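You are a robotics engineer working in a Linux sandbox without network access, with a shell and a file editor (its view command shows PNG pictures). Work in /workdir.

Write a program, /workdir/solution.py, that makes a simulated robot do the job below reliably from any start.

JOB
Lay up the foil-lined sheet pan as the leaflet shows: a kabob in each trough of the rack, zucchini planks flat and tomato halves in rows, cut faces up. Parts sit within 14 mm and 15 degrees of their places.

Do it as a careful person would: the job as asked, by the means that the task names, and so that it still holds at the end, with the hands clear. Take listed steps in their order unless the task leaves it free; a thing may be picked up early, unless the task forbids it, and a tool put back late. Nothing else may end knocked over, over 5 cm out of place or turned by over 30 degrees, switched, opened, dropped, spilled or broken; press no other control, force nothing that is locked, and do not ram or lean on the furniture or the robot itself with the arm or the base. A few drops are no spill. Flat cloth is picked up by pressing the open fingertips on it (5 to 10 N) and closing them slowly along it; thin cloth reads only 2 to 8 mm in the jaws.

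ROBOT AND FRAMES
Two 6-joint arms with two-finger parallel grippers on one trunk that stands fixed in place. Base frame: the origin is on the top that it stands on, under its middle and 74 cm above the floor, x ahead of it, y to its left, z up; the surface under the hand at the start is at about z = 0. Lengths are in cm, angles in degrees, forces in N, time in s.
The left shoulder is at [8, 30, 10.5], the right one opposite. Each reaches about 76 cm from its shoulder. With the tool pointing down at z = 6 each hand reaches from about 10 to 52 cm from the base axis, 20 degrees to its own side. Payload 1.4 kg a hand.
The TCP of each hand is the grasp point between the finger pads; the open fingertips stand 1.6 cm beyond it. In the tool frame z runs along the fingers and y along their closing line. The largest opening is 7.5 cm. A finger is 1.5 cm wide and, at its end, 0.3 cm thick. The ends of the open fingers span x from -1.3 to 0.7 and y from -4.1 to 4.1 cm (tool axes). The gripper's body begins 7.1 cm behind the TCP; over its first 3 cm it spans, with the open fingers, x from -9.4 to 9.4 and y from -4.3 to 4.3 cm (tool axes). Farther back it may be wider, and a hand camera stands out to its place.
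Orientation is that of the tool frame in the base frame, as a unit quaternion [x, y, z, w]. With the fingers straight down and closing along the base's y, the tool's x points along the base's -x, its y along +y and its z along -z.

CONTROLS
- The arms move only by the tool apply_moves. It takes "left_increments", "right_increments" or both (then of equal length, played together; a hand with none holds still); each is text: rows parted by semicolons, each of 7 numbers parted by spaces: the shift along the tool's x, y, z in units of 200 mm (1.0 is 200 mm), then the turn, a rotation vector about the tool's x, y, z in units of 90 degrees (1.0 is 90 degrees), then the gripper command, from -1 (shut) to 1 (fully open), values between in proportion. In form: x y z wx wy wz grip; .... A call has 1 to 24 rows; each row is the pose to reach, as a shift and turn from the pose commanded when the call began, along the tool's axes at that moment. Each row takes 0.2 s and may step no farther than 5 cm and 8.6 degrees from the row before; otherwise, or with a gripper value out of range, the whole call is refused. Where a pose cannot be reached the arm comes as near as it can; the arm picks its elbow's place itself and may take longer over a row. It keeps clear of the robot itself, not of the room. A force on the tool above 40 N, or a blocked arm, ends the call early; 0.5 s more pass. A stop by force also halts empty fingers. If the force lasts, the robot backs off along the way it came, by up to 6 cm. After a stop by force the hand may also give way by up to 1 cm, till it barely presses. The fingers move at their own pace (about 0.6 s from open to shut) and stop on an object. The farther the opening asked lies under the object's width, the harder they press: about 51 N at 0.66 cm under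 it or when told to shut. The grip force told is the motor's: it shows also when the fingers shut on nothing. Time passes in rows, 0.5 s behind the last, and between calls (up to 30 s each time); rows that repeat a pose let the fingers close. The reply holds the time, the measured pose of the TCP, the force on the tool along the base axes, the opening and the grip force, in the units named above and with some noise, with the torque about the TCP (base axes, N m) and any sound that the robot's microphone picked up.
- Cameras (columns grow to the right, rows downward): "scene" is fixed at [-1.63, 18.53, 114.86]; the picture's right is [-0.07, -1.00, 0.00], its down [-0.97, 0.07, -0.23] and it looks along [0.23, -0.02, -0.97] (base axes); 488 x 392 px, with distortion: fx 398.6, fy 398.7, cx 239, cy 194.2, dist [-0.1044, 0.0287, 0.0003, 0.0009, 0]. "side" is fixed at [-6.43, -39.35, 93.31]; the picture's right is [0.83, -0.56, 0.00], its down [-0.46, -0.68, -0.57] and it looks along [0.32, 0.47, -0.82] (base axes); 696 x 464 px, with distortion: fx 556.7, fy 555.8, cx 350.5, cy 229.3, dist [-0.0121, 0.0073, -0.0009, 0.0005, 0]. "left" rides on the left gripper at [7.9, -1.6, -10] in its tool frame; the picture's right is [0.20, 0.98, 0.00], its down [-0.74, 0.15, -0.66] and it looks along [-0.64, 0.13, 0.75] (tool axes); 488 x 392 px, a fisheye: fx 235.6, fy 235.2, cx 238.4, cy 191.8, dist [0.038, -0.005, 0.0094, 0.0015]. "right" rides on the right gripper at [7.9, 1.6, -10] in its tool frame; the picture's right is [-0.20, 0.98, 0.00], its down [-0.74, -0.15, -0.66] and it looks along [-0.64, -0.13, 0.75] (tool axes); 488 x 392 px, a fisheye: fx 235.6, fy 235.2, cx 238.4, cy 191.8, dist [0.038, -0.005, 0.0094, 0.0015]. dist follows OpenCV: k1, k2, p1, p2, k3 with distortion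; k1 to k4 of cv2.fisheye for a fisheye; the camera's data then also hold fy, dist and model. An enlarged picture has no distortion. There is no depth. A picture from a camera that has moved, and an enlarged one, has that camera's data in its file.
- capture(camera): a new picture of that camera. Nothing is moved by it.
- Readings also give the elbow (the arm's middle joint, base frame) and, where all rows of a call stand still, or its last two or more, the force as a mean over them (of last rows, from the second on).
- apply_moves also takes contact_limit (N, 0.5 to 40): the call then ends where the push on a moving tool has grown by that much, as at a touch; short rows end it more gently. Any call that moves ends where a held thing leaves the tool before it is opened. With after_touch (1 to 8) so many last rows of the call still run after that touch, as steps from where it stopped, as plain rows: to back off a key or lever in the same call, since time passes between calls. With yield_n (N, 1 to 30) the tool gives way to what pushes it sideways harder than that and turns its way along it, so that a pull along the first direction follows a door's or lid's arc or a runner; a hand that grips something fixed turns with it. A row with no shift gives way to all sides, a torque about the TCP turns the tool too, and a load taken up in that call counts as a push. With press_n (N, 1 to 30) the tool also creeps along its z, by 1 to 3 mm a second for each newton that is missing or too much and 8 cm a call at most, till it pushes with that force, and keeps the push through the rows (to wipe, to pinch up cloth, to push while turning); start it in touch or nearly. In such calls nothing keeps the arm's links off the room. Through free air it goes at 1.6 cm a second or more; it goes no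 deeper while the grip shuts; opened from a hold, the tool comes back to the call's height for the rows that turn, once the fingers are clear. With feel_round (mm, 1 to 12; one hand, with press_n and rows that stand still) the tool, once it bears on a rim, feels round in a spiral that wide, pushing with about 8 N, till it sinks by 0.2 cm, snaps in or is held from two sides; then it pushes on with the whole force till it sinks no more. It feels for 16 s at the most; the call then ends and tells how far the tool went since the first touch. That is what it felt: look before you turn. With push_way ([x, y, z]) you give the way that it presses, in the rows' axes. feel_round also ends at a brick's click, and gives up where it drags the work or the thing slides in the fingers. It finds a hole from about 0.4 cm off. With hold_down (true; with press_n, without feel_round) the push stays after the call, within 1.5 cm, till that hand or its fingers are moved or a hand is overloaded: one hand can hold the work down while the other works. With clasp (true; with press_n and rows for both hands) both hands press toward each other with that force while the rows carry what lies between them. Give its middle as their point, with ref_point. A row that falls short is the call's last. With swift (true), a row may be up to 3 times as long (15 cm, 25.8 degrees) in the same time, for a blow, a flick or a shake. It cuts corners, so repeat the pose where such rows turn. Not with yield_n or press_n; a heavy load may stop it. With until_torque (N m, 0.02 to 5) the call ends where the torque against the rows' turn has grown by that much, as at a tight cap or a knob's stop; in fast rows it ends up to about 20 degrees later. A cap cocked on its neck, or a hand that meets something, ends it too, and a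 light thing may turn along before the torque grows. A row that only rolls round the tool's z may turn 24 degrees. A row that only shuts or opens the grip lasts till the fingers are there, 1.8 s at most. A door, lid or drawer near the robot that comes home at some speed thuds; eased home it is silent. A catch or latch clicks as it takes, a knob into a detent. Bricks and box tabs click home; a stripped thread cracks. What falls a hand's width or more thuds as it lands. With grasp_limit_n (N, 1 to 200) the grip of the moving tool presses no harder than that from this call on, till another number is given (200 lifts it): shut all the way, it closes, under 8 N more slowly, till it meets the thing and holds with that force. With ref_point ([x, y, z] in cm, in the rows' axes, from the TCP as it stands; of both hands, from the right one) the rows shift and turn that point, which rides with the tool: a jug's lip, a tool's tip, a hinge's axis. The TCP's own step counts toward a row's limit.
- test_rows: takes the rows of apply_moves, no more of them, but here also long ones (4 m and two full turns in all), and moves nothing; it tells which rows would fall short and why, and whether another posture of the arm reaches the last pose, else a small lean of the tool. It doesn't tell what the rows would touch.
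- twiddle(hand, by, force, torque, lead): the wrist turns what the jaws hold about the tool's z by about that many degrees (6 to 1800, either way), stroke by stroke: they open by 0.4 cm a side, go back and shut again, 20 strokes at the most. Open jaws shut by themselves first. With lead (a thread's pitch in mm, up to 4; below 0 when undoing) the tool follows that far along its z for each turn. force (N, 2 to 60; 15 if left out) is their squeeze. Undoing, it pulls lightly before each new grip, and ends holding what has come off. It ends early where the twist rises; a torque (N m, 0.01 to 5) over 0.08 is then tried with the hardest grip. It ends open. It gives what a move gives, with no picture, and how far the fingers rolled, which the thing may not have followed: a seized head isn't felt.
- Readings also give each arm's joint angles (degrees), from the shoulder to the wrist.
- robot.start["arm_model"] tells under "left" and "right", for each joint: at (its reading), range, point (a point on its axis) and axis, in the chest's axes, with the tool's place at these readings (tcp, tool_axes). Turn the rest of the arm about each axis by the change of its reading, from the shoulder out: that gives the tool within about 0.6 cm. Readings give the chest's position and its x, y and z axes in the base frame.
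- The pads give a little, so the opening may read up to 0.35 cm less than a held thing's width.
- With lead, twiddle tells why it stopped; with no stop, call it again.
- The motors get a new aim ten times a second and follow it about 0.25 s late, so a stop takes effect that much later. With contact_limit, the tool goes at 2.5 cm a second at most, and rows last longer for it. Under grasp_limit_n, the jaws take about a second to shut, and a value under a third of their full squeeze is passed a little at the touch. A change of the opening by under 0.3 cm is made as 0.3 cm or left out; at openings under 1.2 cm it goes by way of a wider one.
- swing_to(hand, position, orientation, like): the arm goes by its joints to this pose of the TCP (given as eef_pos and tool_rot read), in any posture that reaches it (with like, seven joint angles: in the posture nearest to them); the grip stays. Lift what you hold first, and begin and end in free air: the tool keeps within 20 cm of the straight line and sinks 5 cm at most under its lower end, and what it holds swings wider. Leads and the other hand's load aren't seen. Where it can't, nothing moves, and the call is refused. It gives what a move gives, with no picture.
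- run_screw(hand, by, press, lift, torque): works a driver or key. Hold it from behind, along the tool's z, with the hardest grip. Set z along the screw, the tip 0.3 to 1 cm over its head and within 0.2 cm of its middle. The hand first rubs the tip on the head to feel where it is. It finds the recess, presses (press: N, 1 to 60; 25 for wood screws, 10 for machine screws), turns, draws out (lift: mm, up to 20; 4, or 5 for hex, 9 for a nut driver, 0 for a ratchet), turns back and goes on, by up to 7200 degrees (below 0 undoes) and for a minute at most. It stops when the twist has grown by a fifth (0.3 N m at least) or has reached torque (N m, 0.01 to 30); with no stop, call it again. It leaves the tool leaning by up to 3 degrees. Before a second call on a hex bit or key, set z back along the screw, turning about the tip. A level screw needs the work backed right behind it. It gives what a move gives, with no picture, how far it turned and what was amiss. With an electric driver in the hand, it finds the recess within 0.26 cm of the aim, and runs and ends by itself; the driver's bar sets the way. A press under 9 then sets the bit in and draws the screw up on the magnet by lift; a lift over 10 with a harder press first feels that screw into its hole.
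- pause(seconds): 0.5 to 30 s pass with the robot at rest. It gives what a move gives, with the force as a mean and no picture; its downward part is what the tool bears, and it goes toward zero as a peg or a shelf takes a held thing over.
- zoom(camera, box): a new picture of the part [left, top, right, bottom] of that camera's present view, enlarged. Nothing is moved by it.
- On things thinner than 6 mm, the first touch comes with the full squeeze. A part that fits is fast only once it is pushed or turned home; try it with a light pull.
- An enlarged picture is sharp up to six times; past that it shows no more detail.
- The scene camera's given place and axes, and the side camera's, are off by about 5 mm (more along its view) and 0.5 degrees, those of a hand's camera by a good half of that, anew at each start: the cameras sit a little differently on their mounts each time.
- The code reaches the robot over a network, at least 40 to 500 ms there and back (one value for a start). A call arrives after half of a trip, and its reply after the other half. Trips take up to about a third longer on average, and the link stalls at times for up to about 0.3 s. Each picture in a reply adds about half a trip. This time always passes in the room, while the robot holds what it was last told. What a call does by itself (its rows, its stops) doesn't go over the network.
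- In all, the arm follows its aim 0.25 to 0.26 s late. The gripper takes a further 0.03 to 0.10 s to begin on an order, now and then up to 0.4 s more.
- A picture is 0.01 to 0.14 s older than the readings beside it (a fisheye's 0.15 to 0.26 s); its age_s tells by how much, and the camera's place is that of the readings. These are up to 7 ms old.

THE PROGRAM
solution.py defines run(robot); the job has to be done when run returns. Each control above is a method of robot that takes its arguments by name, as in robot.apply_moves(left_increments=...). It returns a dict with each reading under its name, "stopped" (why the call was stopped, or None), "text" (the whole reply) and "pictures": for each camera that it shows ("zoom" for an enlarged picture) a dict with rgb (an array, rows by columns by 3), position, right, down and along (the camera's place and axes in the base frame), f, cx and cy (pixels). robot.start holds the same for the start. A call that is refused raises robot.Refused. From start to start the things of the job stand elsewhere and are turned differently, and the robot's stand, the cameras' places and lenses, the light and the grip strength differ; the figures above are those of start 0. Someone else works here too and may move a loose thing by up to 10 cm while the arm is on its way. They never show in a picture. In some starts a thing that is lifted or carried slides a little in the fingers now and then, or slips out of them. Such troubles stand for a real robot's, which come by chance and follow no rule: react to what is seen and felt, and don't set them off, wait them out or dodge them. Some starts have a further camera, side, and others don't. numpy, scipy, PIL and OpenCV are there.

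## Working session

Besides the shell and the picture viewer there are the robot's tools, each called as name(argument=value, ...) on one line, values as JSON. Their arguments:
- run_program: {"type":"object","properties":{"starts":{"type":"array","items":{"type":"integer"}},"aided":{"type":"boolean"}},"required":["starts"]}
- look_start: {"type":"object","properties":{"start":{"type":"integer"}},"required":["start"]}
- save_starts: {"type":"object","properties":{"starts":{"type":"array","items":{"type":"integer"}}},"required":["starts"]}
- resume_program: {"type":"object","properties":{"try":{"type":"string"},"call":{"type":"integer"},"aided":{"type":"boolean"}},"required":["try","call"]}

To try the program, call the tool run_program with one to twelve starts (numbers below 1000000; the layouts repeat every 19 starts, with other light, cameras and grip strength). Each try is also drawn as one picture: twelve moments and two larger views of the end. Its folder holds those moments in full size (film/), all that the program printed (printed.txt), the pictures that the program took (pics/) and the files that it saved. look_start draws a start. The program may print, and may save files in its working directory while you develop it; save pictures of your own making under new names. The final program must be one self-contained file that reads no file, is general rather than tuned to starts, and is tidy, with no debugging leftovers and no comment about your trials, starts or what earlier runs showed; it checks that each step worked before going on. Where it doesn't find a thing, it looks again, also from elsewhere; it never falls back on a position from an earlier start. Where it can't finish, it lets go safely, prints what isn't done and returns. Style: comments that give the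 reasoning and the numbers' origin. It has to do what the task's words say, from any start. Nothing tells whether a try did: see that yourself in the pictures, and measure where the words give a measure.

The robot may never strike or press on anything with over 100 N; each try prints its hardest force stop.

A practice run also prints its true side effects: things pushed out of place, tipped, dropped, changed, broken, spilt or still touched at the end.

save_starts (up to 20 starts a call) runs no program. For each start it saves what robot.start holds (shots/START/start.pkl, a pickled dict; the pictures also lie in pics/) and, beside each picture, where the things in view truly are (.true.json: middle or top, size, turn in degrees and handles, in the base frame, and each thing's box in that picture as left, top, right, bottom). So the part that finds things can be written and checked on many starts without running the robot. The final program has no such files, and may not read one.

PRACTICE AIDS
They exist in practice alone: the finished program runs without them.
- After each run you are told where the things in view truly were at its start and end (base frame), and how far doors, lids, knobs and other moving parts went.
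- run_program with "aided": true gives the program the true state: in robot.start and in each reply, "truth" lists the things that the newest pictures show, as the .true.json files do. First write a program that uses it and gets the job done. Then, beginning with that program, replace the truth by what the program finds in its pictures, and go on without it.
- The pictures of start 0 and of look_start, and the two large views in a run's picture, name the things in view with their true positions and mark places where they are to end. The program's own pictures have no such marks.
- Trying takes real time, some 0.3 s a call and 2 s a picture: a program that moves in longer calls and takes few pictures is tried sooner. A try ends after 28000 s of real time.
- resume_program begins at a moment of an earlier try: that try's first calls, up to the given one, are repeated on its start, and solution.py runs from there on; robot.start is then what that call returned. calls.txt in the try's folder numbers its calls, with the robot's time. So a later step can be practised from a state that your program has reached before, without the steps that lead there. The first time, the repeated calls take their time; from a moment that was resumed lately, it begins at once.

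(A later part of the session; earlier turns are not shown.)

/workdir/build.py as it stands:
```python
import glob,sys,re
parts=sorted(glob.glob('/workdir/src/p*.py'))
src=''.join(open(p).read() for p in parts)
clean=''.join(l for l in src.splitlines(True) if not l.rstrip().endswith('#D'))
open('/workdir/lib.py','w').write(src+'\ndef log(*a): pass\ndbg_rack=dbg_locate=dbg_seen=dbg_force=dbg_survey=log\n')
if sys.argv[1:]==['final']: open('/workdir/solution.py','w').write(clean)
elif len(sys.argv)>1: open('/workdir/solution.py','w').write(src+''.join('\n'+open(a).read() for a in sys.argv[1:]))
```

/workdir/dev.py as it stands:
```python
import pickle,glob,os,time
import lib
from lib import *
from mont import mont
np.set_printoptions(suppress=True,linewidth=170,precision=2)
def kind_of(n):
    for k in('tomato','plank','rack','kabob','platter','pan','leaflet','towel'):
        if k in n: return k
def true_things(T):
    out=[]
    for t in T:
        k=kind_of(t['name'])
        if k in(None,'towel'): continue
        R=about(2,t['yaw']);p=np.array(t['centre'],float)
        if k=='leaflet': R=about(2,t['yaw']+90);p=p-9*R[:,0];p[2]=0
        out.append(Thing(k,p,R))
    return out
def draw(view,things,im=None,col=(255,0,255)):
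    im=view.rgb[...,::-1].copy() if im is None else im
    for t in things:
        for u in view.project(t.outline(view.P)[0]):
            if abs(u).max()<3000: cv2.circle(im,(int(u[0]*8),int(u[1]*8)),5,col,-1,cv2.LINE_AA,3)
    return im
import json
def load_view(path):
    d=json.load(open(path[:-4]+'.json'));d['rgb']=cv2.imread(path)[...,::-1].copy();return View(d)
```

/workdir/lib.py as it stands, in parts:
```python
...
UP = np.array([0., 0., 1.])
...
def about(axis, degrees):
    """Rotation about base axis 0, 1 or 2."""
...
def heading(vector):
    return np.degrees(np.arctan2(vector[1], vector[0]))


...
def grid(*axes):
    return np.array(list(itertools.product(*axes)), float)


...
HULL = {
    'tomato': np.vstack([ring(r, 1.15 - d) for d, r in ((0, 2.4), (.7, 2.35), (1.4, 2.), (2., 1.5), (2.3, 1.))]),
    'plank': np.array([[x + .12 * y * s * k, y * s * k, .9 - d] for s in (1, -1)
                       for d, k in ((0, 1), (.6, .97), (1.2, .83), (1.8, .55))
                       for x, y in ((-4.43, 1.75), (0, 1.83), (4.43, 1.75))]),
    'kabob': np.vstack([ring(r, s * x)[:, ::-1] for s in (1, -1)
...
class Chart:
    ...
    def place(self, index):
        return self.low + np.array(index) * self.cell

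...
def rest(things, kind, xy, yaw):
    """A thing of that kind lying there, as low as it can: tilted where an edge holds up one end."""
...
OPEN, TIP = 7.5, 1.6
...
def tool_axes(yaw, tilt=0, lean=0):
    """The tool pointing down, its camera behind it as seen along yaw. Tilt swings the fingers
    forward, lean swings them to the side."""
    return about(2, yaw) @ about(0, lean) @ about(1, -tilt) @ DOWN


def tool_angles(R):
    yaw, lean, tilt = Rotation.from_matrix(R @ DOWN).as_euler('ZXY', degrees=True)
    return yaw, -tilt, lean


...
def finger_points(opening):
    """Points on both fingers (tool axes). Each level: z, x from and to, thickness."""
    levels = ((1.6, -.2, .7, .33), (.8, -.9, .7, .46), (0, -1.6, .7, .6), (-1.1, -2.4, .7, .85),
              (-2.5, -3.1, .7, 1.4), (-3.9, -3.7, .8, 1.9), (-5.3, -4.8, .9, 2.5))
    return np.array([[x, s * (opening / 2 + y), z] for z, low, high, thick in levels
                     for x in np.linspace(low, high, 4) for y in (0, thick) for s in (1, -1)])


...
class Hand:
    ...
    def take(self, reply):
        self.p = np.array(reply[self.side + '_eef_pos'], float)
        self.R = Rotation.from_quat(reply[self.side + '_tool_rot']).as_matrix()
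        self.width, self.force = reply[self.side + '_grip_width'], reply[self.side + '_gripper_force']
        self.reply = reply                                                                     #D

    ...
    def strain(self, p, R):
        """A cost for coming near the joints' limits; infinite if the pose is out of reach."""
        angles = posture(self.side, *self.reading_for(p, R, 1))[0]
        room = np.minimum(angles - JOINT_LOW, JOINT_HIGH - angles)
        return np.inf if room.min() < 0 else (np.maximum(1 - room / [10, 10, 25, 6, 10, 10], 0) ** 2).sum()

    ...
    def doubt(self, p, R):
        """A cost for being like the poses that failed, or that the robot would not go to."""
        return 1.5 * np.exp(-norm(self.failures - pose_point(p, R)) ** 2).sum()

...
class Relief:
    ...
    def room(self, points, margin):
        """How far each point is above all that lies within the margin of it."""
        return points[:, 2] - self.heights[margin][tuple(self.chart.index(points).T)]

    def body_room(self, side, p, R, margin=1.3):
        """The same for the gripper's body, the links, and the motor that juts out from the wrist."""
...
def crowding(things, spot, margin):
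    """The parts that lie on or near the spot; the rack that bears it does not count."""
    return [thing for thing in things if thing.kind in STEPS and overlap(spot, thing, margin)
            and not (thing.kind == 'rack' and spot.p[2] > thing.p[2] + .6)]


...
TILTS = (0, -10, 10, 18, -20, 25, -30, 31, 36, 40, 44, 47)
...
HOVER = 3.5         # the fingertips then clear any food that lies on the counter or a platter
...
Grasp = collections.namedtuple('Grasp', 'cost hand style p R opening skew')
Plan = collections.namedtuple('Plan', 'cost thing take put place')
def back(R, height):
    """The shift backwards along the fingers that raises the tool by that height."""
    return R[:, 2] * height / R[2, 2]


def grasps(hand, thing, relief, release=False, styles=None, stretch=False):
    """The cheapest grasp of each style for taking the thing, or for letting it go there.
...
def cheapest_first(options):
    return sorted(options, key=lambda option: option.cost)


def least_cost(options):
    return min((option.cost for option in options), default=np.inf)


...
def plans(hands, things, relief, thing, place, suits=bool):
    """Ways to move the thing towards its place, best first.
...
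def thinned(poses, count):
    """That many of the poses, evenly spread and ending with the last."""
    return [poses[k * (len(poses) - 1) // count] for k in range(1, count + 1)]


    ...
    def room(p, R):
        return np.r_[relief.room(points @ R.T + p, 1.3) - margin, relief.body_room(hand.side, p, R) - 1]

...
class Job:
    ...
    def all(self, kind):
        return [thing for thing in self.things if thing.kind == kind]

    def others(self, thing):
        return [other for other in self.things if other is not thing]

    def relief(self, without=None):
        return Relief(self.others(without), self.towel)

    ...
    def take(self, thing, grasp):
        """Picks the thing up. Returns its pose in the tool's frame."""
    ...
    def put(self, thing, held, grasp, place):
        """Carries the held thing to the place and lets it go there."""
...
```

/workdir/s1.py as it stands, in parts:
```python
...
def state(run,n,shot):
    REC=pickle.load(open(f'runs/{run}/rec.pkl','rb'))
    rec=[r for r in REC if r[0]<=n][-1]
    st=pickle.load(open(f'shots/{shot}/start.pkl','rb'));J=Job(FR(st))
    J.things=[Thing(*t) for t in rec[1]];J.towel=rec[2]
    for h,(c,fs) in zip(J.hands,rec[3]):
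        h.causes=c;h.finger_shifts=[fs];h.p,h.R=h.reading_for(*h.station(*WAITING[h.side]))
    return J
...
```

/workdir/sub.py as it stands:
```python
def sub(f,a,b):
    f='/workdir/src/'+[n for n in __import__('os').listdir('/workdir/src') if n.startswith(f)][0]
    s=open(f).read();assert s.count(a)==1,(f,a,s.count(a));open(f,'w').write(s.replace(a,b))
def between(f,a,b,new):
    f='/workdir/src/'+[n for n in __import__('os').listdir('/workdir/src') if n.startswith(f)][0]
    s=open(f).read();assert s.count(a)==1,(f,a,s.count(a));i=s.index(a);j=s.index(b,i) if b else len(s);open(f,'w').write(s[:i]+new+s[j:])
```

run_program(starts=[55,36,93,5,309,328], aided=true)

```text
start 55: the program ran to its end; ended at 1091 s after 549 calls; force stops 0; side effects: none; picture: runs/062_start55/film.png
truly, at the start (base frame, cm): foil-lined sheet pan middle [27.8, -2.9, 1.2], turned -4.0 degrees; kabob rack middle [20.1, 28.8, 1.7], turned 0.0 degrees; shaped beef kabob middle [34.4, 36.9, 1.9], turned 2.0 degrees; zucchini plank middle [22.8, -47.6, 0.9], turned -169.0 degrees; shaped beef kabob middle [33.8, 31.5, 1.9], turned -2.0 degrees; zucchini plank middle [26.1, -28.4, 1.3], turned -93.0 degrees; shaped beef kabob middle [25.8, 46.0, 1.5], turned -155.0 degrees; zucchini plank middle [32.7, -29.2, 1.3], turned -88.0 degrees; shaped beef kabob middle [33.9, 20.7, 1.9], turned -2.0 degrees; zucchini plank middle [39.3, -28.4, 1.3], turned -95.0 degrees; tomato half middle [-2.1, -16.3, 1.2], turned -170.0 degrees; tomato half middle [52.8, -31.3, 1.2], turned -137.0 degrees; tomato half middle [40.4, -47.2, 1.2], turned -157.0 degrees; vegetable platter middle [29.4, -33.5, 0.6], turned -90.0 degrees; meat platter middle [26.9, 28.8, 0.6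], turned -90.0 degrees; leaflet middle [54.7, 1.7, 13.3], turned -86.0 degrees
truly, at the end (base frame, cm): foil-lined sheet pan middle [27.8, -2.9, 1.2], turned -4.0 degrees; kabob rack middle [28.7, 6.1, 1.7], turned -94.0 degrees; shaped beef kabob middle [26.2, 6.3, 2.9], turned -94.0 degrees; zucchini plank middle [20.2, -6.1, 1.3], turned -94.0 degrees; shaped beef kabob middle [35.8, 5.7, 2.8], turned 86.0 degrees; zucchini plank middle [30.1, -7.0, 1.3], turned -94.0 degrees; shaped beef kabob middle [21.5, 6.7, 2.9], turned 86.0 degrees; zucchini plank middle [35.0, -7.5, 1.3], turned -95.0 degrees; shaped beef kabob middle [31.1, 6.1, 2.9], turned -94.0 degrees; zucchini plank middle [25.1, -6.6, 1.3], turned -94.0 degrees; tomato half middle [20.4, -14.0, 1.6], turned -86.0 degrees; tomato half middle [33.5, -15.6, 1.6], turned 68.0 degrees; tomato half middle [26.9, -14.9, 1.6], turned -120.0 degrees
The rack needs another try: the held thing left the tool.
The plank needs another try: the held thing left the tool.
The pan is laid up as the leaflet shows.

start 36: the program ran to its end; ended at 871 s after 496 calls; force stops 0; side effects: none; picture: runs/062_start36/film.png
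truly, at the start (base frame, cm): foil-lined sheet pan middle [27.8, -2.9, 1.2], turned -4.0 degrees; kabob rack middle [20.1, 28.8, 1.7], turned 0.0 degrees; shaped beef kabob middle [34.4, 36.9, 1.9], turned 2.0 degrees; zucchini plank middle [22.8, -47.6, 0.9], turned -169.0 degrees; shaped beef kabob middle [33.8, 31.5, 1.9], turned -2.0 degrees; zucchini plank middle [26.1, -28.4, 1.3], turned -93.0 degrees; shaped beef kabob middle [25.8, 46.0, 1.5], turned -155.0 degrees; zucchini plank middle [32.7, -29.2, 1.3], turned -88.0 degrees; shaped beef kabob middle [33.9, 20.7, 1.9], turned -2.0 degrees; zucchini plank middle [39.3, -28.4, 1.3], turned -95.0 degrees; tomato half middle [-2.1, -16.3, 1.2], turned -170.0 degrees; tomato half middle [52.8, -31.3, 1.2], turned -137.0 degrees; tomato half middle [40.4, -47.2, 1.2], turned -157.0 degrees; vegetable platter middle [29.4, -33.5, 0.6], turned -90.0 degrees; meat platter middle [26.9, 28.8, 0.6], turned -90.0 degrees; leaflet middle [54.7, 1.7, 13.3], turned -86.0 degrees
truly, at the end (base frame, cm): foil-lined sheet pan middle [27.8, -2.9, 1.2], turned -4.0 degrees; kabob rack middle [28.6, 5.8, 1.7], turned -94.0 degrees; shaped beef kabob middle [26.2, 5.9, 2.8], turned -94.0 degrees; zucchini plank middle [20.1, -6.0, 1.3], turned -94.0 degrees; shaped beef kabob middle [31.0, 5.7, 2.8], turned -94.0 degrees; zucchini plank middle [30.1, -6.6, 1.3], turned -94.0 degrees; shaped beef kabob middle [21.4, 6.2, 2.8], turned 86.0 degrees; zucchini plank middle [35.1, -7.2, 1.3], turned -94.0 degrees; shaped beef kabob middle [35.8, 5.2, 2.9], turned -94.0 degrees; zucchini plank middle [25.0, -6.4, 1.3], turned -95.0 degrees; tomato half middle [26.8, -14.7, 1.6], turned 178.0 degrees; tomato half middle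 [33.4, -15.3, 1.6], turned -28.0 degrees; tomato half middle [20.4, -14.1, 1.6], turned 71.0 degrees
The pan is laid up as the leaflet shows.

start 93: the program ran to its end; ended at 1108 s after 587 calls; force stops 0; side effects: none; picture: runs/062_start93/film.png
truly, at the start (base frame, cm): foil-lined sheet pan middle [27.8, -2.9, 1.2], turned -4.0 degrees; kabob rack middle [20.1, 28.8, 1.7], turned 0.0 degrees; shaped beef kabob middle [34.4, 36.9, 1.9], turned 2.0 degrees; zucchini plank middle [22.8, -47.6, 0.9], turned -169.0 degrees; shaped beef kabob middle [33.8, 31.5, 1.9], turned -2.0 degrees; zucchini plank middle [26.1, -28.4, 1.3], turned -93.0 degrees; shaped beef kabob middle [25.8, 46.0, 1.5], turned -155.0 degrees; zucchini plank middle [32.7, -29.2, 1.3], turned -88.0 degrees; shaped beef kabob middle [33.9, 20.7, 1.9], turned -2.0 degrees; zucchini plank middle [39.3, -28.4, 1.3], turned -95.0 degrees; tomato half middle [-2.1, -16.3, 1.2], turned -170.0 degrees; tomato half middle [52.8, -31.3, 1.2], turned -137.0 degrees; tomato half middle [40.4, -47.2, 1.2], turned -157.0 degrees; vegetable platter middle [29.4, -33.5, 0.6], turned -90.0 degrees; meat platter middle [26.9, 28.8, 0.6], turned -90.0 degrees; leaflet middle [54.7, 1.7, 13.3], turned -86.0 degrees
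truly, at the end (base frame, cm): foil-lined sheet pan middle [27.8, -2.9, 1.2], turned -4.0 degrees; kabob rack middle [28.6, 5.3, 1.7], turned -94.0 degrees; shaped beef kabob middle [26.1, 5.5, 2.9], turned -94.0 degrees; zucchini plank middle [20.3, -5.8, 1.3], turned -94.0 degrees; shaped beef kabob middle [31.0, 5.2, 2.9], turned -94.0 degrees; zucchini plank middle [30.1, -6.6, 1.3], turned -93.0 degrees; shaped beef kabob middle [21.4, 5.8, 2.9], turned 86.0 degrees; zucchini plank middle [25.2, -6.2, 1.3], turned -93.0 degrees; shaped beef kabob middle [35.9, 4.8, 2.9], turned -94.0 degrees; zucchini plank middle [34.9, -7.2, 1.3], turned -94.0 degrees; tomato half middle [27.0, -14.9, 1.6], turned -145.0 degrees; tomato half middle [20.3, -14.3, 1.6], turned 80.0 degrees; tomato half middle [33.4, -15.1, 1.6], turned 74.0 degrees
The pan is laid up as the leaflet shows.

start 5: the program ran to its end; ended at 989 s after 529 calls; force stops 0; side effects: none; picture: runs/062_start5/film.png
truly, at the start (base frame, cm): foil-lined sheet pan middle [38.6, -2.9, 1.2], turned 1.0 degrees; kabob rack middle [26.0, 34.9, 1.8], turned 144.0 degrees; shaped beef kabob middle [43.5, 47.0, 1.5], turned 124.0 degrees; zucchini plank middle [13.3, -4.8, 0.9], turned -83.0 degrees; shaped beef kabob middle [61.8, 32.9, 1.5], turned 70.0 degrees; zucchini plank middle [16.2, -28.3, 0.9], turned -115.0 degrees; shaped beef kabob middle [46.9, 26.8, 1.9], turned 2.0 degrees; zucchini plank middle [42.7, -29.2, 1.3], turned -88.0 degrees; shaped beef kabob middle [46.3, 21.4, 1.9], turned -2.0 degrees; zucchini plank middle [49.3, -28.4, 1.3], turned -95.0 degrees; tomato half middle [32.8, -39.5, 1.6], turned -94.0 degrees; tomato half middle [42.0,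 -52.8, 1.2], turned -136.0 degrees; tomato half middle [65.5, -31.0, 1.2], turned -125.0 degrees; meat platter middle [39.4, 29.5, 0.6], turned -90.0 degrees; vegetable platter middle [39.4, -33.5, 0.6], turned -90.0 degrees; checked tea towel middle [35.6, -64.0, 1.8], its own corners [[32.6, -56.0, 0.1], [26.8, -61.8, 1.8], [42.5, -74.5, 0.1], [49.5, -59.7, 0.1]], 33% lying open
truly, at the end (base frame, cm): foil-lined sheet pan middle [38.6, -2.9, 1.2], turned 1.0 degrees; kabob rack middle [38.6, 5.5, 1.7], turned 91.0 degrees; shaped beef kabob middle [36.2, 5.5, 2.9], turned -89.0 degrees; zucchini plank middle [36.2, -6.8, 1.3], turned -88.0 degrees; shaped beef kabob middle [31.4, 5.5, 2.9], turned 91.0 degrees; zucchini plank middle [31.3, -6.9, 1.3], turned -88.0 degrees; shaped beef kabob middle [45.8, 5.7, 2.8], turned -89.0 degrees; zucchini plank middle [41.1, -6.7, 1.3], turned -88.0 degrees; shaped beef kabob middle [41.1, 5.8, 2.9], turned -89.0 degrees; zucchini plank middle [46.1, -6.6, 1.3], turned -88.0 degrees; tomato half middle [45.1, -14.6, 1.6], turned 147.0 degrees; tomato half middle [38.9, -14.9, 1.6], turned -149.0 degrees; tomato half middle [32.5, -15.0, 1.6], turned -88.0 degrees
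The pan is laid up as the leaflet shows.

start 309: the program ran to its end; ended at 1079 s after 605 calls; force stops 0; side effects: none; picture: runs/062_start309/film.png
truly, at the start (base frame, cm): foil-lined sheet pan middle [38.6, -2.9, 1.2], turned 1.0 degrees; kabob rack middle [26.0, 34.9, 1.8], turned 144.0 degrees; shaped beef kabob middle [43.5, 47.0, 1.5], turned 124.0 degrees; zucchini plank middle [13.3, -4.8, 0.9], turned -83.0 degrees; shaped beef kabob middle [61.8, 32.9, 1.5], turned 70.0 degrees; zucchini plank middle [16.2, -28.3, 0.9], turned -115.0 degrees; shaped beef kabob middle [46.9, 26.8, 1.9], turned 2.0 degrees; zucchini plank middle [42.7, -29.2, 1.3], turned -88.0 degrees; shaped beef kabob middle [46.3, 21.4, 1.9], turned -2.0 degrees; zucchini plank middle [49.3, -28.4, 1.3], turned -95.0 degrees; tomato half middle [32.8, -39.5, 1.6], turned -94.0 degrees; tomato half middle [42.0, -52.8, 1.2], turned -136.0 degrees; tomato half middle [65.5, -31.0, 1.2], turned -125.0 degrees; meat platter middle [39.4, 29.5, 0.6], turned -90.0 degrees; vegetable platter middle [39.4, -33.5, 0.6], turned -90.0 degrees; checked tea towel middle [35.6, -64.0, 1.8], its own corners [[32.6, -56.0, 0.1], [26.8, -61.8, 1.8], [42.5, -74.5, 0.1], [49.5, -59.7, 0.1]], 33% lying open
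truly, at the end (base frame, cm): foil-lined sheet pan middle [38.5, -2.8, 1.2], turned 1.0 degrees; kabob rack middle [38.5, 5.7, 1.7], turned 91.0 degrees; shaped beef kabob middle [36.1, 5.6, 2.9], turned -89.0 degrees; zucchini plank middle [36.3, -6.7, 1.3], turned -89.0 degrees; shaped beef kabob middle [31.3, 5.6, 2.8], turned 91.0 degrees; zucchini plank middle [31.4, -6.7, 1.3], turned -89.0 degrees; shaped beef kabob middle [45.7, 5.8, 2.9], turned -89.0 degrees; zucchini plank middle [41.3, -6.8, 1.3], turned -88.0 degrees; shaped beef kabob middle [41.0, 5.8, 2.9], turned -89.0 degrees; zucchini plank middle [45.8, -6.6, 1.3], turned -89.0 degrees; tomato half middle [45.3, -15.0, 1.6], turned -155.0 degrees; tomato half middle [38.7, -14.9, 1.6], turned 150.0 degrees; tomato half middle [32.5, -14.9, 1.6], turned -88.0 degrees
The plank needs another try: the held thing left the tool.
The plank needs another try: the held thing left the tool.
The plank needs another try: it slipped out of the fingers.
The pan is laid up as the leaflet shows.

start 328: the program ran to its end; ended at 1149 s after 537 calls; force stops 0; side effects: none; picture: runs/062_start328/film.png
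truly, at the start (base frame, cm): foil-lined sheet pan middle [38.6, -2.9, 1.2], turned 1.0 degrees; kabob rack middle [26.0, 34.9, 1.8], turned 144.0 degrees; shaped beef kabob middle [43.5, 47.0, 1.5], turned 124.0 degrees; zucchini plank middle [13.3, -4.8, 0.9], turned -83.0 degrees; shaped beef kabob middle [61.8, 32.9, 1.5], turned 70.0 degrees; zucchini plank middle [16.2, -28.3, 0.9], turned -115.0 degrees; shaped beef kabob middle [46.9, 26.8, 1.9], turned 2.0 degrees; zucchini plank middle [42.7, -29.2, 1.3], turned -88.0 degrees; shaped beef kabob middle [46.3, 21.4, 1.9], turned -2.0 degrees; zucchini plank middle [49.3, -28.4, 1.3], turned -95.0 degrees; tomato half middle [32.8, -39.5, 1.6], turned -94.0 degrees; tomato half middle [42.0, -52.8, 1.2], turned -136.0 degrees; tomato half middle [65.5, -31.0, 1.2], turned -125.0 degrees; meat platter middle [39.4, 29.5, 0.6], turned -90.0 degrees; vegetable platter middle [39.4, -33.5, 0.6], turned -90.0 degrees; checked tea towel middle [35.6, -64.0, 1.8], its own corners [[32.6, -56.0, 0.1], [26.8, -61.8, 1.8], [42.5, -74.5, 0.1], [49.5, -59.7, 0.1]], 33% lying open
truly, at the end (base frame, cm): foil-lined sheet pan middle [38.6, -2.9, 1.2], turned 1.0 degrees; kabob rack middle [38.7, 5.4, 1.7], turned 91.0 degrees; shaped beef kabob middle [36.3, 5.2, 2.8], turned -89.0 degrees; zucchini plank middle [36.5, -6.7, 1.3], turned -89.0 degrees; shaped beef kabob middle [31.5, 5.2, 2.8], turned 91.0 degrees; zucchini plank middle [31.5, -6.8, 1.3], turned -88.0 degrees; shaped beef kabob middle [45.9, 5.4, 2.8], turned -89.0 degrees; zucchini plank middle [41.3, -6.5, 1.3], turned -88.0 degrees; shaped beef kabob middle [41.1, 5.4, 2.9], turned -89.0 degrees; zucchini plank middle [46.4, -6.4, 1.3], turned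 -88.0 degrees; tomato half middle [45.3, -14.5, 1.6], turned 147.0 degrees; tomato half middle [39.1, -14.7, 1.6], turned -112.0 degrees; tomato half middle [32.6, -14.8, 1.6], turned -89.0 degrees
The pan is laid up as the leaflet shows.
```

```bash
cd /workdir; python3 ev.py runs/062_*; for s in 55 36 93 5 309 328; do echo == $s; grep -E "MOVE (plank|rack)|STOPPED|SEARCH|sound" runs/062_start$s/log.txt | cut -c1-170 | sed 's/  */ /g'; done
```

```text
062_start309 r1 0.15 (+0.1 -0.0) 0° k4 0.28 (+0.2 -0.0) 0° p4 0.53 (+0.1 -0.3) 1° t3 0.47 (+0.1 -0.3) 0° | moves 18 search 0 tilted [4, 29, 5, 3]
062_start328 r1 0.32 (+0.2 -0.2) 0° k4 0.44 (+0.2 -0.3) 0° p4 0.59 (+0.3 -0.1) 1° t3 0.33 (+0.2 +0.1) 0° | moves 15 search 0 tilted [2]
062_start36 r1 0.30 (+0.2 +0.2) 0° k4 0.37 (+0.2 +0.2) 0° p4 0.45 (+0.0 -0.0) 1° t3 0.18 (-0.1 +0.0) 0° | moves 14 search 0 tilted [3]
062_start5 r1 0.18 (+0.1 -0.1) 0° k4 0.31 (+0.2 +0.0) 0° p4 0.34 (+0.0 -0.2) 1° t3 0.26 (+0.0 -0.1) 0° | moves 15 search 0 tilted [2, 4, 4]
062_start55 r1 0.60 (+0.3 +0.5) 0° k4 0.76 (+0.2 +0.6) 0° p4 0.56 (+0.1 -0.3) 1° t3 0.42 (-0.0 -0.1) 0° | moves 16 search 1 tilted [5, 180, 2, 7]
062_start93 r1 0.35 (+0.2 -0.3) 0° k4 0.47 (+0.2 -0.2) 0° p4 0.27 (+0.1 +0.1) 1° t3 0.18 (-0.1 -0.1) 0° | moves 14 search 2 tilted [4, 3, 1, 6]
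== 55
 91 41 MOVE rack [19.72 27.66 1.7 ] 0.84 -> [28.14 5.24 1.7 ] left [-20. 0. 0. -2.36 1. ] lean 0.0 skew 0 4.26 0.44 0.44
 117 51 STOPPED stopped in row 5 (left hand): the held thing left the tool; the commanded pose is now the measured one p_width: 7.5 | right_gripper_force: 0.1 | right_
 134 68 MOVE rack [20.04 27.46 1.7 ] 0.86 -> [28.14 5.3 1.7 ] left [-20. 0. 0. -2.36 1. ] lean 0.0 skew 0 4.26 2.02 0.44
 449 229 MOVE plank [ 32.47 -28.84 1.3 ] 91.55 -> [34.67 -7.35 1.3 ] right [0. 0. 0. 0. 1.] lean 0.0 skew 0 5.7 0.0 0.0
 516 261 MOVE plank [ 25.98 -28.12 1.3 ] 87.43 -> [29.72 -6.99 1.3 ] right [0. 0. 0. 0. 1.] lean 0.0 skew 0 5.7 0.0 0.6
 584 292 MOVE plank [ 38.96 -28.02 1.3 ] 85.62 -> [24.81 -6.62 1.3 ] right [0. 0. 0. 0. 1.] lean 0.0 skew 0 4.9 0.24 0.0
 651 324 MOVE plank [ 22.92 -46.97 0.9 ] 11.82 -> [ 25.02 -48.34 0.9 ] right None lean 0.0 skew 0 0.4 0 0
 687 343 MOVE plank [ 24.79 -47.09 0.9 ] 12.41 -> [ 22.35 -47.63 0.9 ] right None lean 0.0 skew 0 0.4 0 0
 725 362 MOVE plank [ 22.4 -47.68 0.9 ] 17.22 -> [19.9 -6.28 1.3 ] right [0. 0. 0. 0. 1.] lean 0.0 skew 0 4.9 1.34 0.0
 756 374 STOPPED stopped in row 11 (right hand): the held thing left the tool; the commanded pose is now the measured one dth: 2.94 | right_gripper_force: 0.0 | right_j
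 774 391 MOVE plank [ 29.17 -39.65 1.3 ] 32.44 -> [19.89 -6.28 1.3 ] right [0. 0. 0. 0. 1.] lean 0.0 skew 0 5.7 0.0 0.0
 860 435 STOPPED stopped in row 1 (right hand): the held thing left the tool; the commanded pose is now the measured one _width: 4.5 | right_gripper_force: 3.0 | right_
 968 493 SEARCH tomato
== 36
 85 41 MOVE rack [19.11 29.11 1.7 ] 0.46 -> [27.53 6.15 1.7 ] left [-20. 0. 0. -2.36 1. ] lean 0.0 skew 0 4.26 0.44 0.44
 366 207 MOVE plank [ 31.76 -28.38 1.3 ] 91.7 -> [33.98 -6.51 1.3 ] right [0. 0. 0. 0. 1.] lean 0.0 skew 0 5.7 0.0 0.0
 430 243 MOVE plank [ 25.27 -27.63 1.3 ] 87.5 -> [29.06 -6.17 1.3 ] right [0. 0. 0. 0. 1.] lean 0.0 skew 0 5.7 0.0 0.0
 491 276 MOVE plank [ 38.31 -27.52 1.3 ] 85.6 -> [24.14 -5.78 1.3 ] right [-10. 0. 0. 0. 1.] lean 0.0 skew 0 4.9 0.35 0.11
 555 311 MOVE plank [ 22.09 -46.69 0.9 ] 10.89 -> [ 24.16 -48.09 0.9 ] right None lean 0.0 skew 0 0.4 0 0
 591 333 MOVE plank [ 24.36 -46.86 0.9 ] 13.14 -> [ 24.93 -49.29 0.9 ] right None lean 0.0 skew 0 0.4 0 0
 632 355 MOVE plank [ 25.01 -49.41 0.9 ] 11.55 -> [19.23 -5.41 1.3 ] right [0. 0. 0. 0. 1.] lean 0.0 skew 0 5.7 0.03 0.42
== 93
 86 41 MOVE rack [20.2 28.42 1.82] 0.36 -> [28.5 5.32 1.7 ] left [-20. 0. 0. -2.36 1. ] lean 0.0 skew 0 4.26 0.44 0.44
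 377 208 MOVE plank [ 39.35 -28.66 1.3 ] 85.95 -> [34.92 -7.35 1.3 ] right [0. 0. 0. 0. 1.] lean 0.0 skew 0 5.7 0.0 0.0
 444 244 MOVE plank [ 26.12 -28.72 1.3 ] 87.38 -> [30. -6.97 1.3 ] right [0. 0. 0. 0. 1.] lean 0.0 skew 0 5.7 0.0 0.42
 509 279 MOVE plank [ 32.71 -29.5 1.3 ] 91.41 -> [25.08 -6.58 1.3 ] right [0. 0. 0. 0. 1.] lean 0.0 skew 0 5.7 0.0 0.42
 574 314 MOVE plank [ 22.94 -47.92 0.9 ] 10.91 -> [ 25.01 -49.32 0.9 ] right None lean 0.0 skew 0 0.4 0 0
 610 334 MOVE plank [ 25.01 -48.03 0.9 ] 11.95 -> [ 25.52 -50.47 0.9 ] right None lean 0.0 skew 0 0.4 0 0
 651 356 MOVE plank [ 25.47 -50.71 0.9 ] 9.98 -> [20.16 -6.2 1.3 ] right [0. 0. 0. 0. 1.] lean 0.0 skew 0 5.7 0.03 0.0
 776 427 SEARCH tomato
 922 505 SEARCH tomato
== 5
 88 41 MOVE rack [24.78 34.48 1.98] 143.58 -> [37.31 5.47 1.7 ] left [ 0. 0. 0. -2.36 0.7 ] lean 0.0 skew 0 4.26 0.45 0.45
 404 214 MOVE plank [ 48.52 -28.21 1.3 ] 85.51 -> [45.04 -6.47 1.3 ] right [10. 0. 0. 0. 1.] lean 0.0 skew 0 5.7 0.11 0.11
 467 248 MOVE plank [ 41.97 -29.02 1.3 ] 92.27 -> [40.2 -6.6 1.3] right [0. 0. 0. 0. 1.] lean 0.0 skew 0 5.7 0.0 0.42
 530 283 MOVE plank [12.52 -5.02 0.9 ] 97.19 -> [35.26 -6.77 1.3 ] right [0. 0. 0. 0. 1.] lean 0.0 skew 0 5.7 0.0 0.0
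 588 314 MOVE plank [ 15.61 -28.44 0.9 ] 65.76 -> [ 16.5 -30.78 0.9 ] right None lean 0.0 skew 0 0.4 0 0
 625 335 MOVE plank [ 15.07 -29.27 0.9 ] 59.75 -> [ 15.71 -31.69 0.9 ] right None lean 0.0 skew 0 0.4 0 0
 668 359 MOVE plank [ 14.43 -30.23 0.9 ] 52.36 -> [ 19. -32.5 0.9] right [-30. 0. 2.8 0. 0.75] lean -0.0 skew -18 6.67 5.08 3.24
 736 390 MOVE plank [ 18.74 -32.25 0.9 ] 89.97 -> [30.34 -6.94 1.3 ] right [0. 0. 0. 0. 1.] lean 0.0 skew 0 5.7 0.01 0.42
 819 432 STOPPED stopped in row 1 (right hand): the held thing left the tool; the commanded pose is now the measured one th: 4.54 | right_gripper_force: 3.3 | right_joi
== 309
 87 41 MOVE rack [26.37 35.3 1.98] 142.74 -> [38.49 6.02 1.7 ] left [ 0. 0. 0. -2.36 0.7 ] lean 0.0 skew 0 4.26 0.45 0.45
 387 211 MOVE plank [ 48.89 -27.78 1.3 ] 84.69 -> [46.04 -6. 1.3 ] right [-10. 0. 0. 0. 1.] lean 0.0 skew 0 5.7 0.11 0.6
 420 225 STOPPED stopped in row 12 (right hand): the held thing left the tool; the commanded pose is now the measured one : 2.95 | right_gripper_force: 0.1 | right_join
 437 242 MOVE plank [ 48.85 -20.1 2.86] 92.73 -> [46.05 -6.06 1.3 ] right [18. 0. 0. 0. 1.] lean 0.0 skew 0 5.7 0.72 0.36
 474 255 STOPPED stopped in row 8 (right hand): the held thing left the tool; the commanded pose is now the measured one h: 3.19 | right_gripper_force: 0.1 | right_join
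 494 273 MOVE plank [ 42.31 -28.54 1.3 ] 90.83 -> [41.11 -6.11 1.3 ] right [0. 0. 0. 0. 1.] lean 0.0 skew 0 5.7 0.0 0.0
 552 305 MOVE plank [13.35 -4.1 0.9 ] 96.32 -> [36.17 -6.17 1.3 ] right [0. 0. 0. 0. 1.] lean 0.0 skew 0 5.7 0.0 0.0
 608 336 MOVE plank [ 47.77 -14.9 2.37] 90.92 -> [46.04 -6.06 1.3 ] right [ 0. -7. 0. 0. 0.75] lean -7.0 skew 0 5.7 1.38 1.45
 665 366 MOVE plank [ 48.28 -15.1 2.72] 94.57 -> [45.96 -6.08 1.3 ] right [-10. 0. 0. 0. 0.75] lean 0.0 skew 0 5.7 0.84 1.31
 717 398 MOVE plank [ 16.06 -27.5 0.9 ] 64.0 -> [ 16.88 -29.86 0.9 ] right None lean 0.0 skew 0 0.4 0 0
 752 419 MOVE plank [ 15.33 -28.6 0.9 ] 59.08 -> [ 15.94 -31.02 0.9 ] right None lean 0.0 skew 0 0.4 0 0
 791 442 MOVE plank [ 14.68 -29.45 0.9 ] 52.68 -> [ 19. -32.5 0.9] right [-30. 0. 2.8 0. 1. ] lean 0.0 skew -18 6.67 4.7 2.87
 856 473 MOVE plank [ 18.82 -32.28 0.9 ] 89.91 -> [31.16 -6.17 1.3 ] right [0. 0. 0. 0. 1.] lean 0.0 skew 0 5.7 0.0 0.0
 938 516 STOPPED stopped in row 1 (right hand): the held thing left the tool; the commanded pose is now the measured one : 4.55 | right_gripper_force: 3.0 | right_joint
== 328
 100 41 MOVE rack [25.89 33.57 1.91] 143.58 -> [38.69 4.31 1.7 ] left [0. 0. 0. 2.36 0.7 ] lean 0.0 skew 0 4.26 0.63 0.45
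 469 216 MOVE plank [ 49.63 -29.68 1.34] 85.45 -> [46.42 -7.61 1.3 ] right [18. 0. 0. 0. 1.] lean 0.0 skew 0 5.7 0.36 0.36
 540 251 MOVE plank [ 43.01 -30.49 1.3 ] 92.2 -> [41.48 -7.77 1.3 ] right [10. 0. 0. 0. 1.] lean 0.0 skew 0 5.7 0.11 0.11
 605 282 MOVE plank [13.34 -6.13 0.9 ] 96.99 -> [36.55 -7.89 1.3 ] right [0. 0. 0. 0. 1.] lean 0.0 skew 0 5.7 0.0 0.42
 670 316 MOVE plank [ 16.4 -29.79 0.9 ] 65.68 -> [ 17.29 -32.13 0.9 ] right None lean 0.0 skew 0 0.4 0 0
 715 337 MOVE plank [ 15.88 -30.65 0.9 ] 59.67 -> [ 16.51 -33.07 0.9 ] right None lean 0.0 skew 0 0.4 0 0
 758 360 MOVE plank [ 15.24 -31.43 0.9 ] 53.56 -> [ 21.5 -35. 0.9] right [-20. 7. 0. 0. 0.75] lean 7.0 skew 0 5.7 4.0 1.42
 840 395 MOVE plank [ 21.21 -34.87 0.9 ] 89.73 -> [31.61 -8.03 1.3 ] right [0. 0. 0. 0. 1.] lean 0.0 skew 0 5.7 0.0 0.0
 942 440 STOPPED stopped in row 1 (right hand): the held thing left the tool; the commanded pose is now the measured one dth: 4.54 | right_gripper_force: 2.9 | right_jo
1029 478 STOPPED stopped in row 1 (right hand): the held thing left the tool; the commanded pose is now the measured one h: 4.54 | right_gripper_force: 3.1 | right_join
```

```bash
cd /workdir; cat > /tmp/e.py <<'E'
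import sys;sys.path.insert(0,'/workdir')
from sub import *
between('p5','def nudges(','def thinned(','''def nudges(hands, things, relief, thing):
    """Plans that push a long thing with the closed fingertips, to where it is easy to grasp.

    This frees one that lies so close along a rim that no finger gets in between. It is pushed at
    its side, from above a low rim, or else at a corner of its end, which swings it away.
    """
    (a, b, top), opening, flat = HULL[thing.kind].max(0), .4, about(2, thing.yaw)[:, :2]
    # In the thing's frame: where the fingers start, their way, the shift and turn that it gives, a cost.
    pushes = [((0, -y * (b + 1.3)), (0, y), (0, 2.5 * y), 0, 2) for y in (1, -1)]
    pushes += [((-x * (a + 1.3), -y), (x, 0), (2.5 * x, 1.2 * y), 15 * x * y, 4) for x, y in grid((1, -1), (1, -1))]
    for start, way, shift, swing, base in pushes:
        spot = rest(things, thing.kind, (thing.p + flat @ shift)[:2], thing.yaw + swing)
        if spot.p[2] > thing.p[2] + .05 or crowding(things, spot, .1):
            continue
        onward = min(least_cost(grasps(hand, spot, relief).values()) for hand in hands)
        for hand, yaw, tilt, z in itertools.product(hands, (90, -90), TILTS, (-.4, top - .45)) if onward < 2 else ():
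            R = tool_axes(heading(flat @ way) + yaw, tilt)
            path = thing.p + (start + np.outer((0, 1.1, 2.2, 3.3), way)) @ flat.T + z * UP - R @ [.25, 0, TIP]
            cost = (base + onward + z + (tilt / 30) ** 2 + hand.doubt(path[0], R)
                    + max(hand.strain(p, R) for p in (*path, *(path + back(R, HOVER)))))
            if cost < np.inf and all(relief.body_room(hand.side, p, R).min() > .3
                                     and relief.room(finger_points(opening) @ R.T + p, .2).min() > .08 for p in path):
                yield Plan(cost, thing, *(Grasp(0, hand, None, p, R, opening, 0) for p in path[[0, -1]]), spot)


''')
E
python3 /tmp/e.py; cat > probe.py <<'E'

_nudges=nudges
def nudges(hands,things,relief,thing):
    for p in _nudges(hands,things,relief,thing):
        d=p.put.p-p.take.p
        if abs(d@thing.R[:,0])>2: yield p._replace(cost=p.cost-4)
E
python3 build.py shim.py probe.py; sed -n 312,326p runs/062_start55/calls.txt | tr '\n' ';'; sed -n 303,316p runs/062_start328/calls.txt | tr '\n' ';'
```

```text
312 636.8 s apply_moves;313 643.0 s apply_moves;314 648.6 s apply_moves;315 649.8 s apply_moves;316 651.0 s apply_moves;317 651.3 s zoom;318 651.7 s zoom;319 652.2 s zoom;320 652.6 s zoom;321 653.0 s zoom;322 653.5 s zoom;323 654.2 s zoom;324 663.3 s test_rows;325 664.7 s apply_moves;326 670.0 s apply_moves;303 657.2 s apply_moves;304 663.2 s apply_moves;305 668.6 s apply_moves;306 670.0 s apply_moves;307 670.6 s zoom;308 671.4 s zoom;309 672.1 s zoom;310 672.8 s zoom;311 673.6 s zoom;312 674.4 s zoom;313 675.5 s zoom;314 678.3 s test_rows;315 678.8 s test_rows;316 682.9 s test_rows;
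```

resume_program(try="062_start55", call=318, aided=true)

```text
start 55: the program ran to its end; ended at 1162 s after 266 calls; force stops 0; side effects: none; picture: runs/063_start55/film.png
truly, at the start (base frame, cm): foil-lined sheet pan middle [27.8, -2.9, 1.2], turned -4.0 degrees; kabob rack middle [20.1, 28.8, 1.7], turned 0.0 degrees; shaped beef kabob middle [34.4, 36.9, 1.9], turned 2.0 degrees; zucchini plank middle [22.8, -47.6, 0.9], turned -169.0 degrees; shaped beef kabob middle [33.8, 31.5, 1.9], turned -2.0 degrees; zucchini plank middle [26.1, -28.4, 1.3], turned -93.0 degrees; shaped beef kabob middle [25.8, 46.0, 1.5], turned -155.0 degrees; zucchini plank middle [32.7, -29.2, 1.3], turned -88.0 degrees; shaped beef kabob middle [33.9, 20.7, 1.9], turned -2.0 degrees; zucchini plank middle [39.3, -28.4, 1.3], turned -95.0 degrees; tomato half middle [-2.1, -16.3, 1.2], turned -170.0 degrees; tomato half middle [52.8, -31.3, 1.2], turned -137.0 degrees; tomato half middle [40.4, -47.2, 1.2], turned -157.0 degrees; vegetable platter middle [29.4, -33.5, 0.6], turned -90.0 degrees; meat platter middle [26.9, 28.8, 0.6], turned -90.0 degrees; leaflet middle [54.7, 1.7, 13.3], turned -86.0 degrees
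truly, at the end (base frame, cm): foil-lined sheet pan middle [27.8, -2.9, 1.2], turned -4.0 degrees; kabob rack middle [28.7, 6.1, 1.7], turned -94.0 degrees; shaped beef kabob middle [26.2, 6.3, 2.9], turned -94.0 degrees; zucchini plank middle [20.1, -6.1, 1.3], turned -94.0 degrees; shaped beef kabob middle [35.8, 5.7, 2.8], turned 86.0 degrees; zucchini plank middle [30.1, -7.0, 1.3], turned -94.0 degrees; shaped beef kabob middle [21.5, 6.7, 2.9], turned 86.0 degrees; zucchini plank middle [35.0, -7.5, 1.3], turned -95.0 degrees; shaped beef kabob middle [31.1, 6.1, 2.9], turned -94.0 degrees; zucchini plank middle [25.1, -6.6, 1.3], turned -94.0 degrees; tomato half middle [20.5, -14.0, 1.6], turned -86.0 degrees; tomato half middle [33.5, -15.8, 1.6], turned 67.0 degrees; tomato half middle [26.8, -14.9, 1.6], turned -133.0 degrees
The plank needs another try: the held thing left the tool.
The pan is laid up as the leaflet shows.
```

```bash
cd /workdir; grep -E "MOVE|STOPPED|  at|seen plank" runs/063_start55/log.txt | cut -c1-150 | sed 's/  */ /g' | head -24
```

```text
 726 38 MOVE plank [ 22.92 -46.97 0.9 ] 11.82 -> [ 25.61 -47.63 0.9 ] right None lean 0.0 skew 0 0.4 0 0
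 745 41 seen plank [ 22.9 -46.87 0.94] m [-0.02 0.1 0.04 -0.64 0.02 -1.57] support 0.82
 748 43 at [-0.04 -0.06 0.05] F [0.9, 0.2, 1.2]
 750 44 at [0.02 0.01 0.02] F [0.4, 0.8, 0.7]
 753 45 at [-0.2 0.28 0.04] F [0.5, -0.7, -0.2]
 762 57 MOVE plank [ 25.34 -46.84 0.9 ] 10.11 -> [ 23.09 -48.46 0.9 ] right None lean 0.0 skew 0 0.4 0 0
 780 60 seen plank [ 25.44 -46.71 0.97] m [ 0.1 0.13 0.07 -0.35 -0.01 -1.57] support 0.77
 783 62 at [0. 0. 0.01] F [-1.2, -0.9, -0.2]
 784 63 at [ 0.08 -0.02 -0.02] F [0.0, -0.4, 0.1]
 788 64 at [ 0.4 0.08 -0.07] F [1.5, -0.4, 0.2]
 797 76 MOVE plank [ 23.23 -47.48 0.9 ] 13.53 -> [19.89 -6.31 1.3 ] right [0. 0. 0. 0. 1.] lean 0.0 skew 0 4.3 1.34 0.0
 813 80 seen plank [ 23.18 -47.47 1. ] m [-0.05 0.01 0.1 -0.34 0.1 0.58] support 0.83
 817 82 at [-0.03 -0.07 0.02] F [-0.1, -0.6, 0.9]
 818 83 at [-0.02 0.04 -0.02] F [0.5, -0.3, -0.1]
 823 87 seen plank [0.38 0.28 1.28] m [ 0. 0.07 0.13 -1.07 1.87 -0.18] support 0.85
 826 88 STOPPED stopped in row 10 (right hand): the held thing left the tool; the commanded pose is now the measured one idth: 2.96 | right_gripper
 845 105 MOVE plank [ 30.29 -39.41 1.3 ] 36.28 -> [19.88 -6.3 1.3 ] right [0. 0. 0. 0. 1.] lean 0.0 skew 0 5.7 0.0 0.0
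 862 109 seen plank [ 30.28 -39.45 1.32] m [-0.01 -0.04 0.02 -0.62 0.27 -0.44] support 0.85
 866 111 at [ 0.07 0.01 -0.07] F [0.2, 0.1, 1.0]
 867 112 at [-0.01 -0.08 0. ] F [0.0, -0.7, 0.3]
 873 116 seen plank [0.35 0.26 1.26] m [-0.12 0.05 0.14 -0.52 0.86 -0.26] support 0.89
 880 120 seen plank [0.28 0.3 1.25] m [-0.05 0.04 -0.01 -0.54 -1.49 0.43] support 0.61
 885 122 at [-0.05 0.05 0.05] F [0.9, -1.2, -0.2]
 886 123 at [-0.05 0.06 0.03] F [0.2, -0.5, -0.6]
```

```bash
cd /workdir; cat > /tmp/e.py <<'E'
import sys;sys.path.insert(0,'/workdir')
from sub import *
between('p5','def nudges(','def thinned(','''def nudges(hands, things, relief, thing):
    """Plans that push a long thing with the closed fingertips, to where it is easy to grasp.

    This frees one that lies so close along a rim that no finger gets in between. It is pushed
    sideways from above a low rim, or lengthwise to the rim's end; the flat finger keeps it straight.
    """
    size, opening = HULL[thing.kind].max(0), .4
    for quarter in range(4):
        way = about(2, thing.yaw + 90 * quarter)[:, 0]
        for length in (2.5,) if quarter % 2 else np.arange(2.5, 18, 2.5):
            spot = rest(things, thing.kind, (thing.p + length * way)[:2], thing.yaw)
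            if spot.p[2] > thing.p[2] + .05 or crowding(things, spot, .1):
                break
            onward = min(least_cost(grasps(hand, spot, relief).values()) for hand in hands)
            # The finger's face is 0.5 cm ahead of the TCP, and starts 0.8 cm behind the thing.
            along = np.linspace(0, length + .8, int(length) + 2) - size[quarter % 2] - 1.3
            for hand, yaw, tilt, z in itertools.product(hands, (90, -90), TILTS, (-.4, size[2] - .45)) if onward < 2 else ():
                R = tool_axes(heading(way) + yaw, tilt)
                path = thing.p + np.outer(along, way) + z * UP - R @ [.25, 0, TIP]
                cost = (1.5 + length / 4 + onward + z + (tilt / 30) ** 2 + hand.doubt(path[0], R)
                        + max(hand.strain(p, R) for p in (*path, *(path + back(R, HOVER)))))
                if cost < np.inf and all(relief.body_room(hand.side, p, R).min() > .3
                                         and relief.room(finger_points(opening) @ R.T + p, .2).min() > .08 for p in path):
                    yield Plan(cost, thing, *(Grasp(0, hand, None, p, R, opening, 0) for p in path[[0, -1]]), spot)


''')
E
python3 /tmp/e.py; python3 build.py shim.py; cat > s7.py <<'E'
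from s1 import *
for run,n in(('062_start55',324),('062_start36',311),('062_start93',314),('061_start74',312),('061_start17',416),('062_start5',314),('062_start309',398),('062_start328',316)):
    J=state(run,n,17)
    empty,loose=J.state('plank');t=loose[0];print(run,n,t.p,round(t.yaw))
    g=J.hands,J.others(t),J.relief(t),t
    for p in plans(*g,empty[0])[:2]: print('   ',round(p.cost,2),round(p.take.cost,2),np.array(p.take.style),p.take.skew,round(p.take.opening,1),p.place.p)
    t0=time.time()
    for p in cheapest_first(nudges(*g))[:3]: print('    N',round(p.cost,2),p.take.hand.side,p.take.p,p.put.p-p.take.p,np.array(tool_angles(p.take.R)),round(time.time()-t0,1))
E
time python3 s7.py
```

```text
062_start55 324 [ 22.92 -46.97   0.9 ] 12
    5.17 4.19 [0.   7.   0.   0.   0.75] -32 7.5 [19.89 -6.29  1.3 ]
    5.76 4.67 [-10.     7.     0.     0.     0.75] -32 7.5 [19.89 -6.29  1.3 ]
    N 2.7 right [ 28.73 -45.72   2.12] [-5.68 -1.19  0.  ] [-78.18  10.     0.  ] 6.3
    N 2.88 right [ 28.79 -46.     2.1 ] [-3.23 -0.68  0.  ] [-78.18  -0.     0.  ] 6.3
    N 2.95 right [ 28.69 -45.5    2.1 ] [-5.68 -1.19  0.  ] [-78.18  18.     0.  ] 6.3
062_start36 311 [ 22.09 -46.69   0.9 ] 11
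    3.67 2.23 [0.   7.   0.   0.   0.75] -18 6.7 [19.23 -5.41  1.3 ]
    4.08 2.4 [10.    7.    0.    0.    0.75] -18 6.7 [19.23 -5.41  1.3 ]
    N 3.2 right [ 27.91 -45.54   2.12] [-5.7 -1.1  0. ] [-79.11  10.     0.  ] 5.6
    N 3.33 right [ 27.91 -45.54   2.12] [-8.15 -1.57  0.  ] [-79.11  10.     0.  ] 5.6
    N 3.44 right [ 27.87 -45.31   2.1 ] [-5.7 -1.1  0. ] [-79.11  18.     0.  ] 5.6
062_start93 314 [ 22.94 -47.92   0.9 ] 11
    3.13 2.15 [0.   7.   0.   0.   0.75] -18 6.7 [20.16 -6.2   1.3 ]
    3.48 2.39 [10.    7.    0.    0.    0.75] -18 6.7 [20.16 -6.2   1.3 ]
    N 3.2 right [ 28.77 -46.76   2.12] [-5.7 -1.1  0. ] [-79.09  10.     0.  ] 5.7
    N 3.28 right [ 28.77 -46.76   2.12] [-8.15 -1.57  0.  ] [-79.09  10.     0.  ] 5.7
    N 3.44 right [ 28.73 -46.54   2.1 ] [-5.7 -1.1  0. ] [-79.09  18.     0.  ] 5.7
061_start74 312 [ 23.18 -46.51   0.9 ] 11
    5.63 4.18 [0.   7.   0.   0.   0.75] -32 7.5 [20.62 -5.23  1.3 ]
    5.7 4.02 [10.    7.    0.    0.    0.75] -32 7.5 [20.62 -5.23  1.3 ]
    N 3.08 right [ 29.06 -45.66   2.1 ] [-5.7  -1.07  0.  ] [-79.38  -0.     0.  ] 5.4
    N 3.2 right [ 29.01 -45.38   2.12] [-5.7  -1.07  0.  ] [-79.38  10.     0.  ] 5.4
    N 3.33 right [ 29.01 -45.38   2.12] [-8.16 -1.53  0.  ] [-79.38  10.     0.  ] 5.4
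061_start17 416 [ 23.08 -49.46   0.9 ] 10
    5.79 4.45 [18.    7.    0.    0.    0.75] -32 7.5 [20.55 -7.79  1.3 ]
    6.11 5.02 [10.    7.    0.    0.    0.75] -32 7.5 [20.55 -7.79  1.3 ]
    N 2.58 right [ 22.76 -46.34   2.95] [ 0.6  -3.25  0.  ] [10.47 -0.    0.  ] 5.8
    N 3.33 right [ 28.92 -48.35   2.12] [-8.16 -1.51  0.  ] [-79.53  10.     0.  ] 5.8
    N 3.39 right [ 28.92 -48.35   2.12] [-5.7  -1.05  0.  ] [-79.53  10.     0.  ] 5.8
062_start5 314 [ 15.61 -28.44   0.9 ] 66
    4.85 2.14 [-10.     7.     0.     0.     0.75] 0 5.7 [ 19.  -25.    0.9]
    4.85 2.14 [-10.     7.     0.     0.     0.75] 0 5.7 [ 19.  -22.5   0.9]
062_start309 398 [ 16.06 -27.5    0.9 ] 64
    5.0 2.74 [-20.   7.   0.   0.   1.] 0 4.9 [ 19.  -22.5   0.9]
    5.0 2.74 [-20.   7.   0.   0.   1.] 0 4.9 [ 19.  -25.    0.9]
062_start328 316 [ 16.4  -29.79   0.9 ] 66
    1.82 1.22 [0. 7. 0. 0. 1.] 0 4.9 [31.61 -8.03  1.3 ]
    1.89 1.89 [0. 0. 0. 0. 1.] 0 4.9 [31.61 -8.03  1.3 ]
    N 4.39 right [ 19.78 -24.79   1.76] [-1.36 -3.01  0.  ] [-24.32 -30.     0.  ] 9.7
    N 5.38 right [ 19.78 -24.79   2.61] [-1.36 -3.01  0.  ] [-24.32 -30.     0.  ] 9.7
real	1m27.412s
user	1m26.861s
sys	0m0.352s
```

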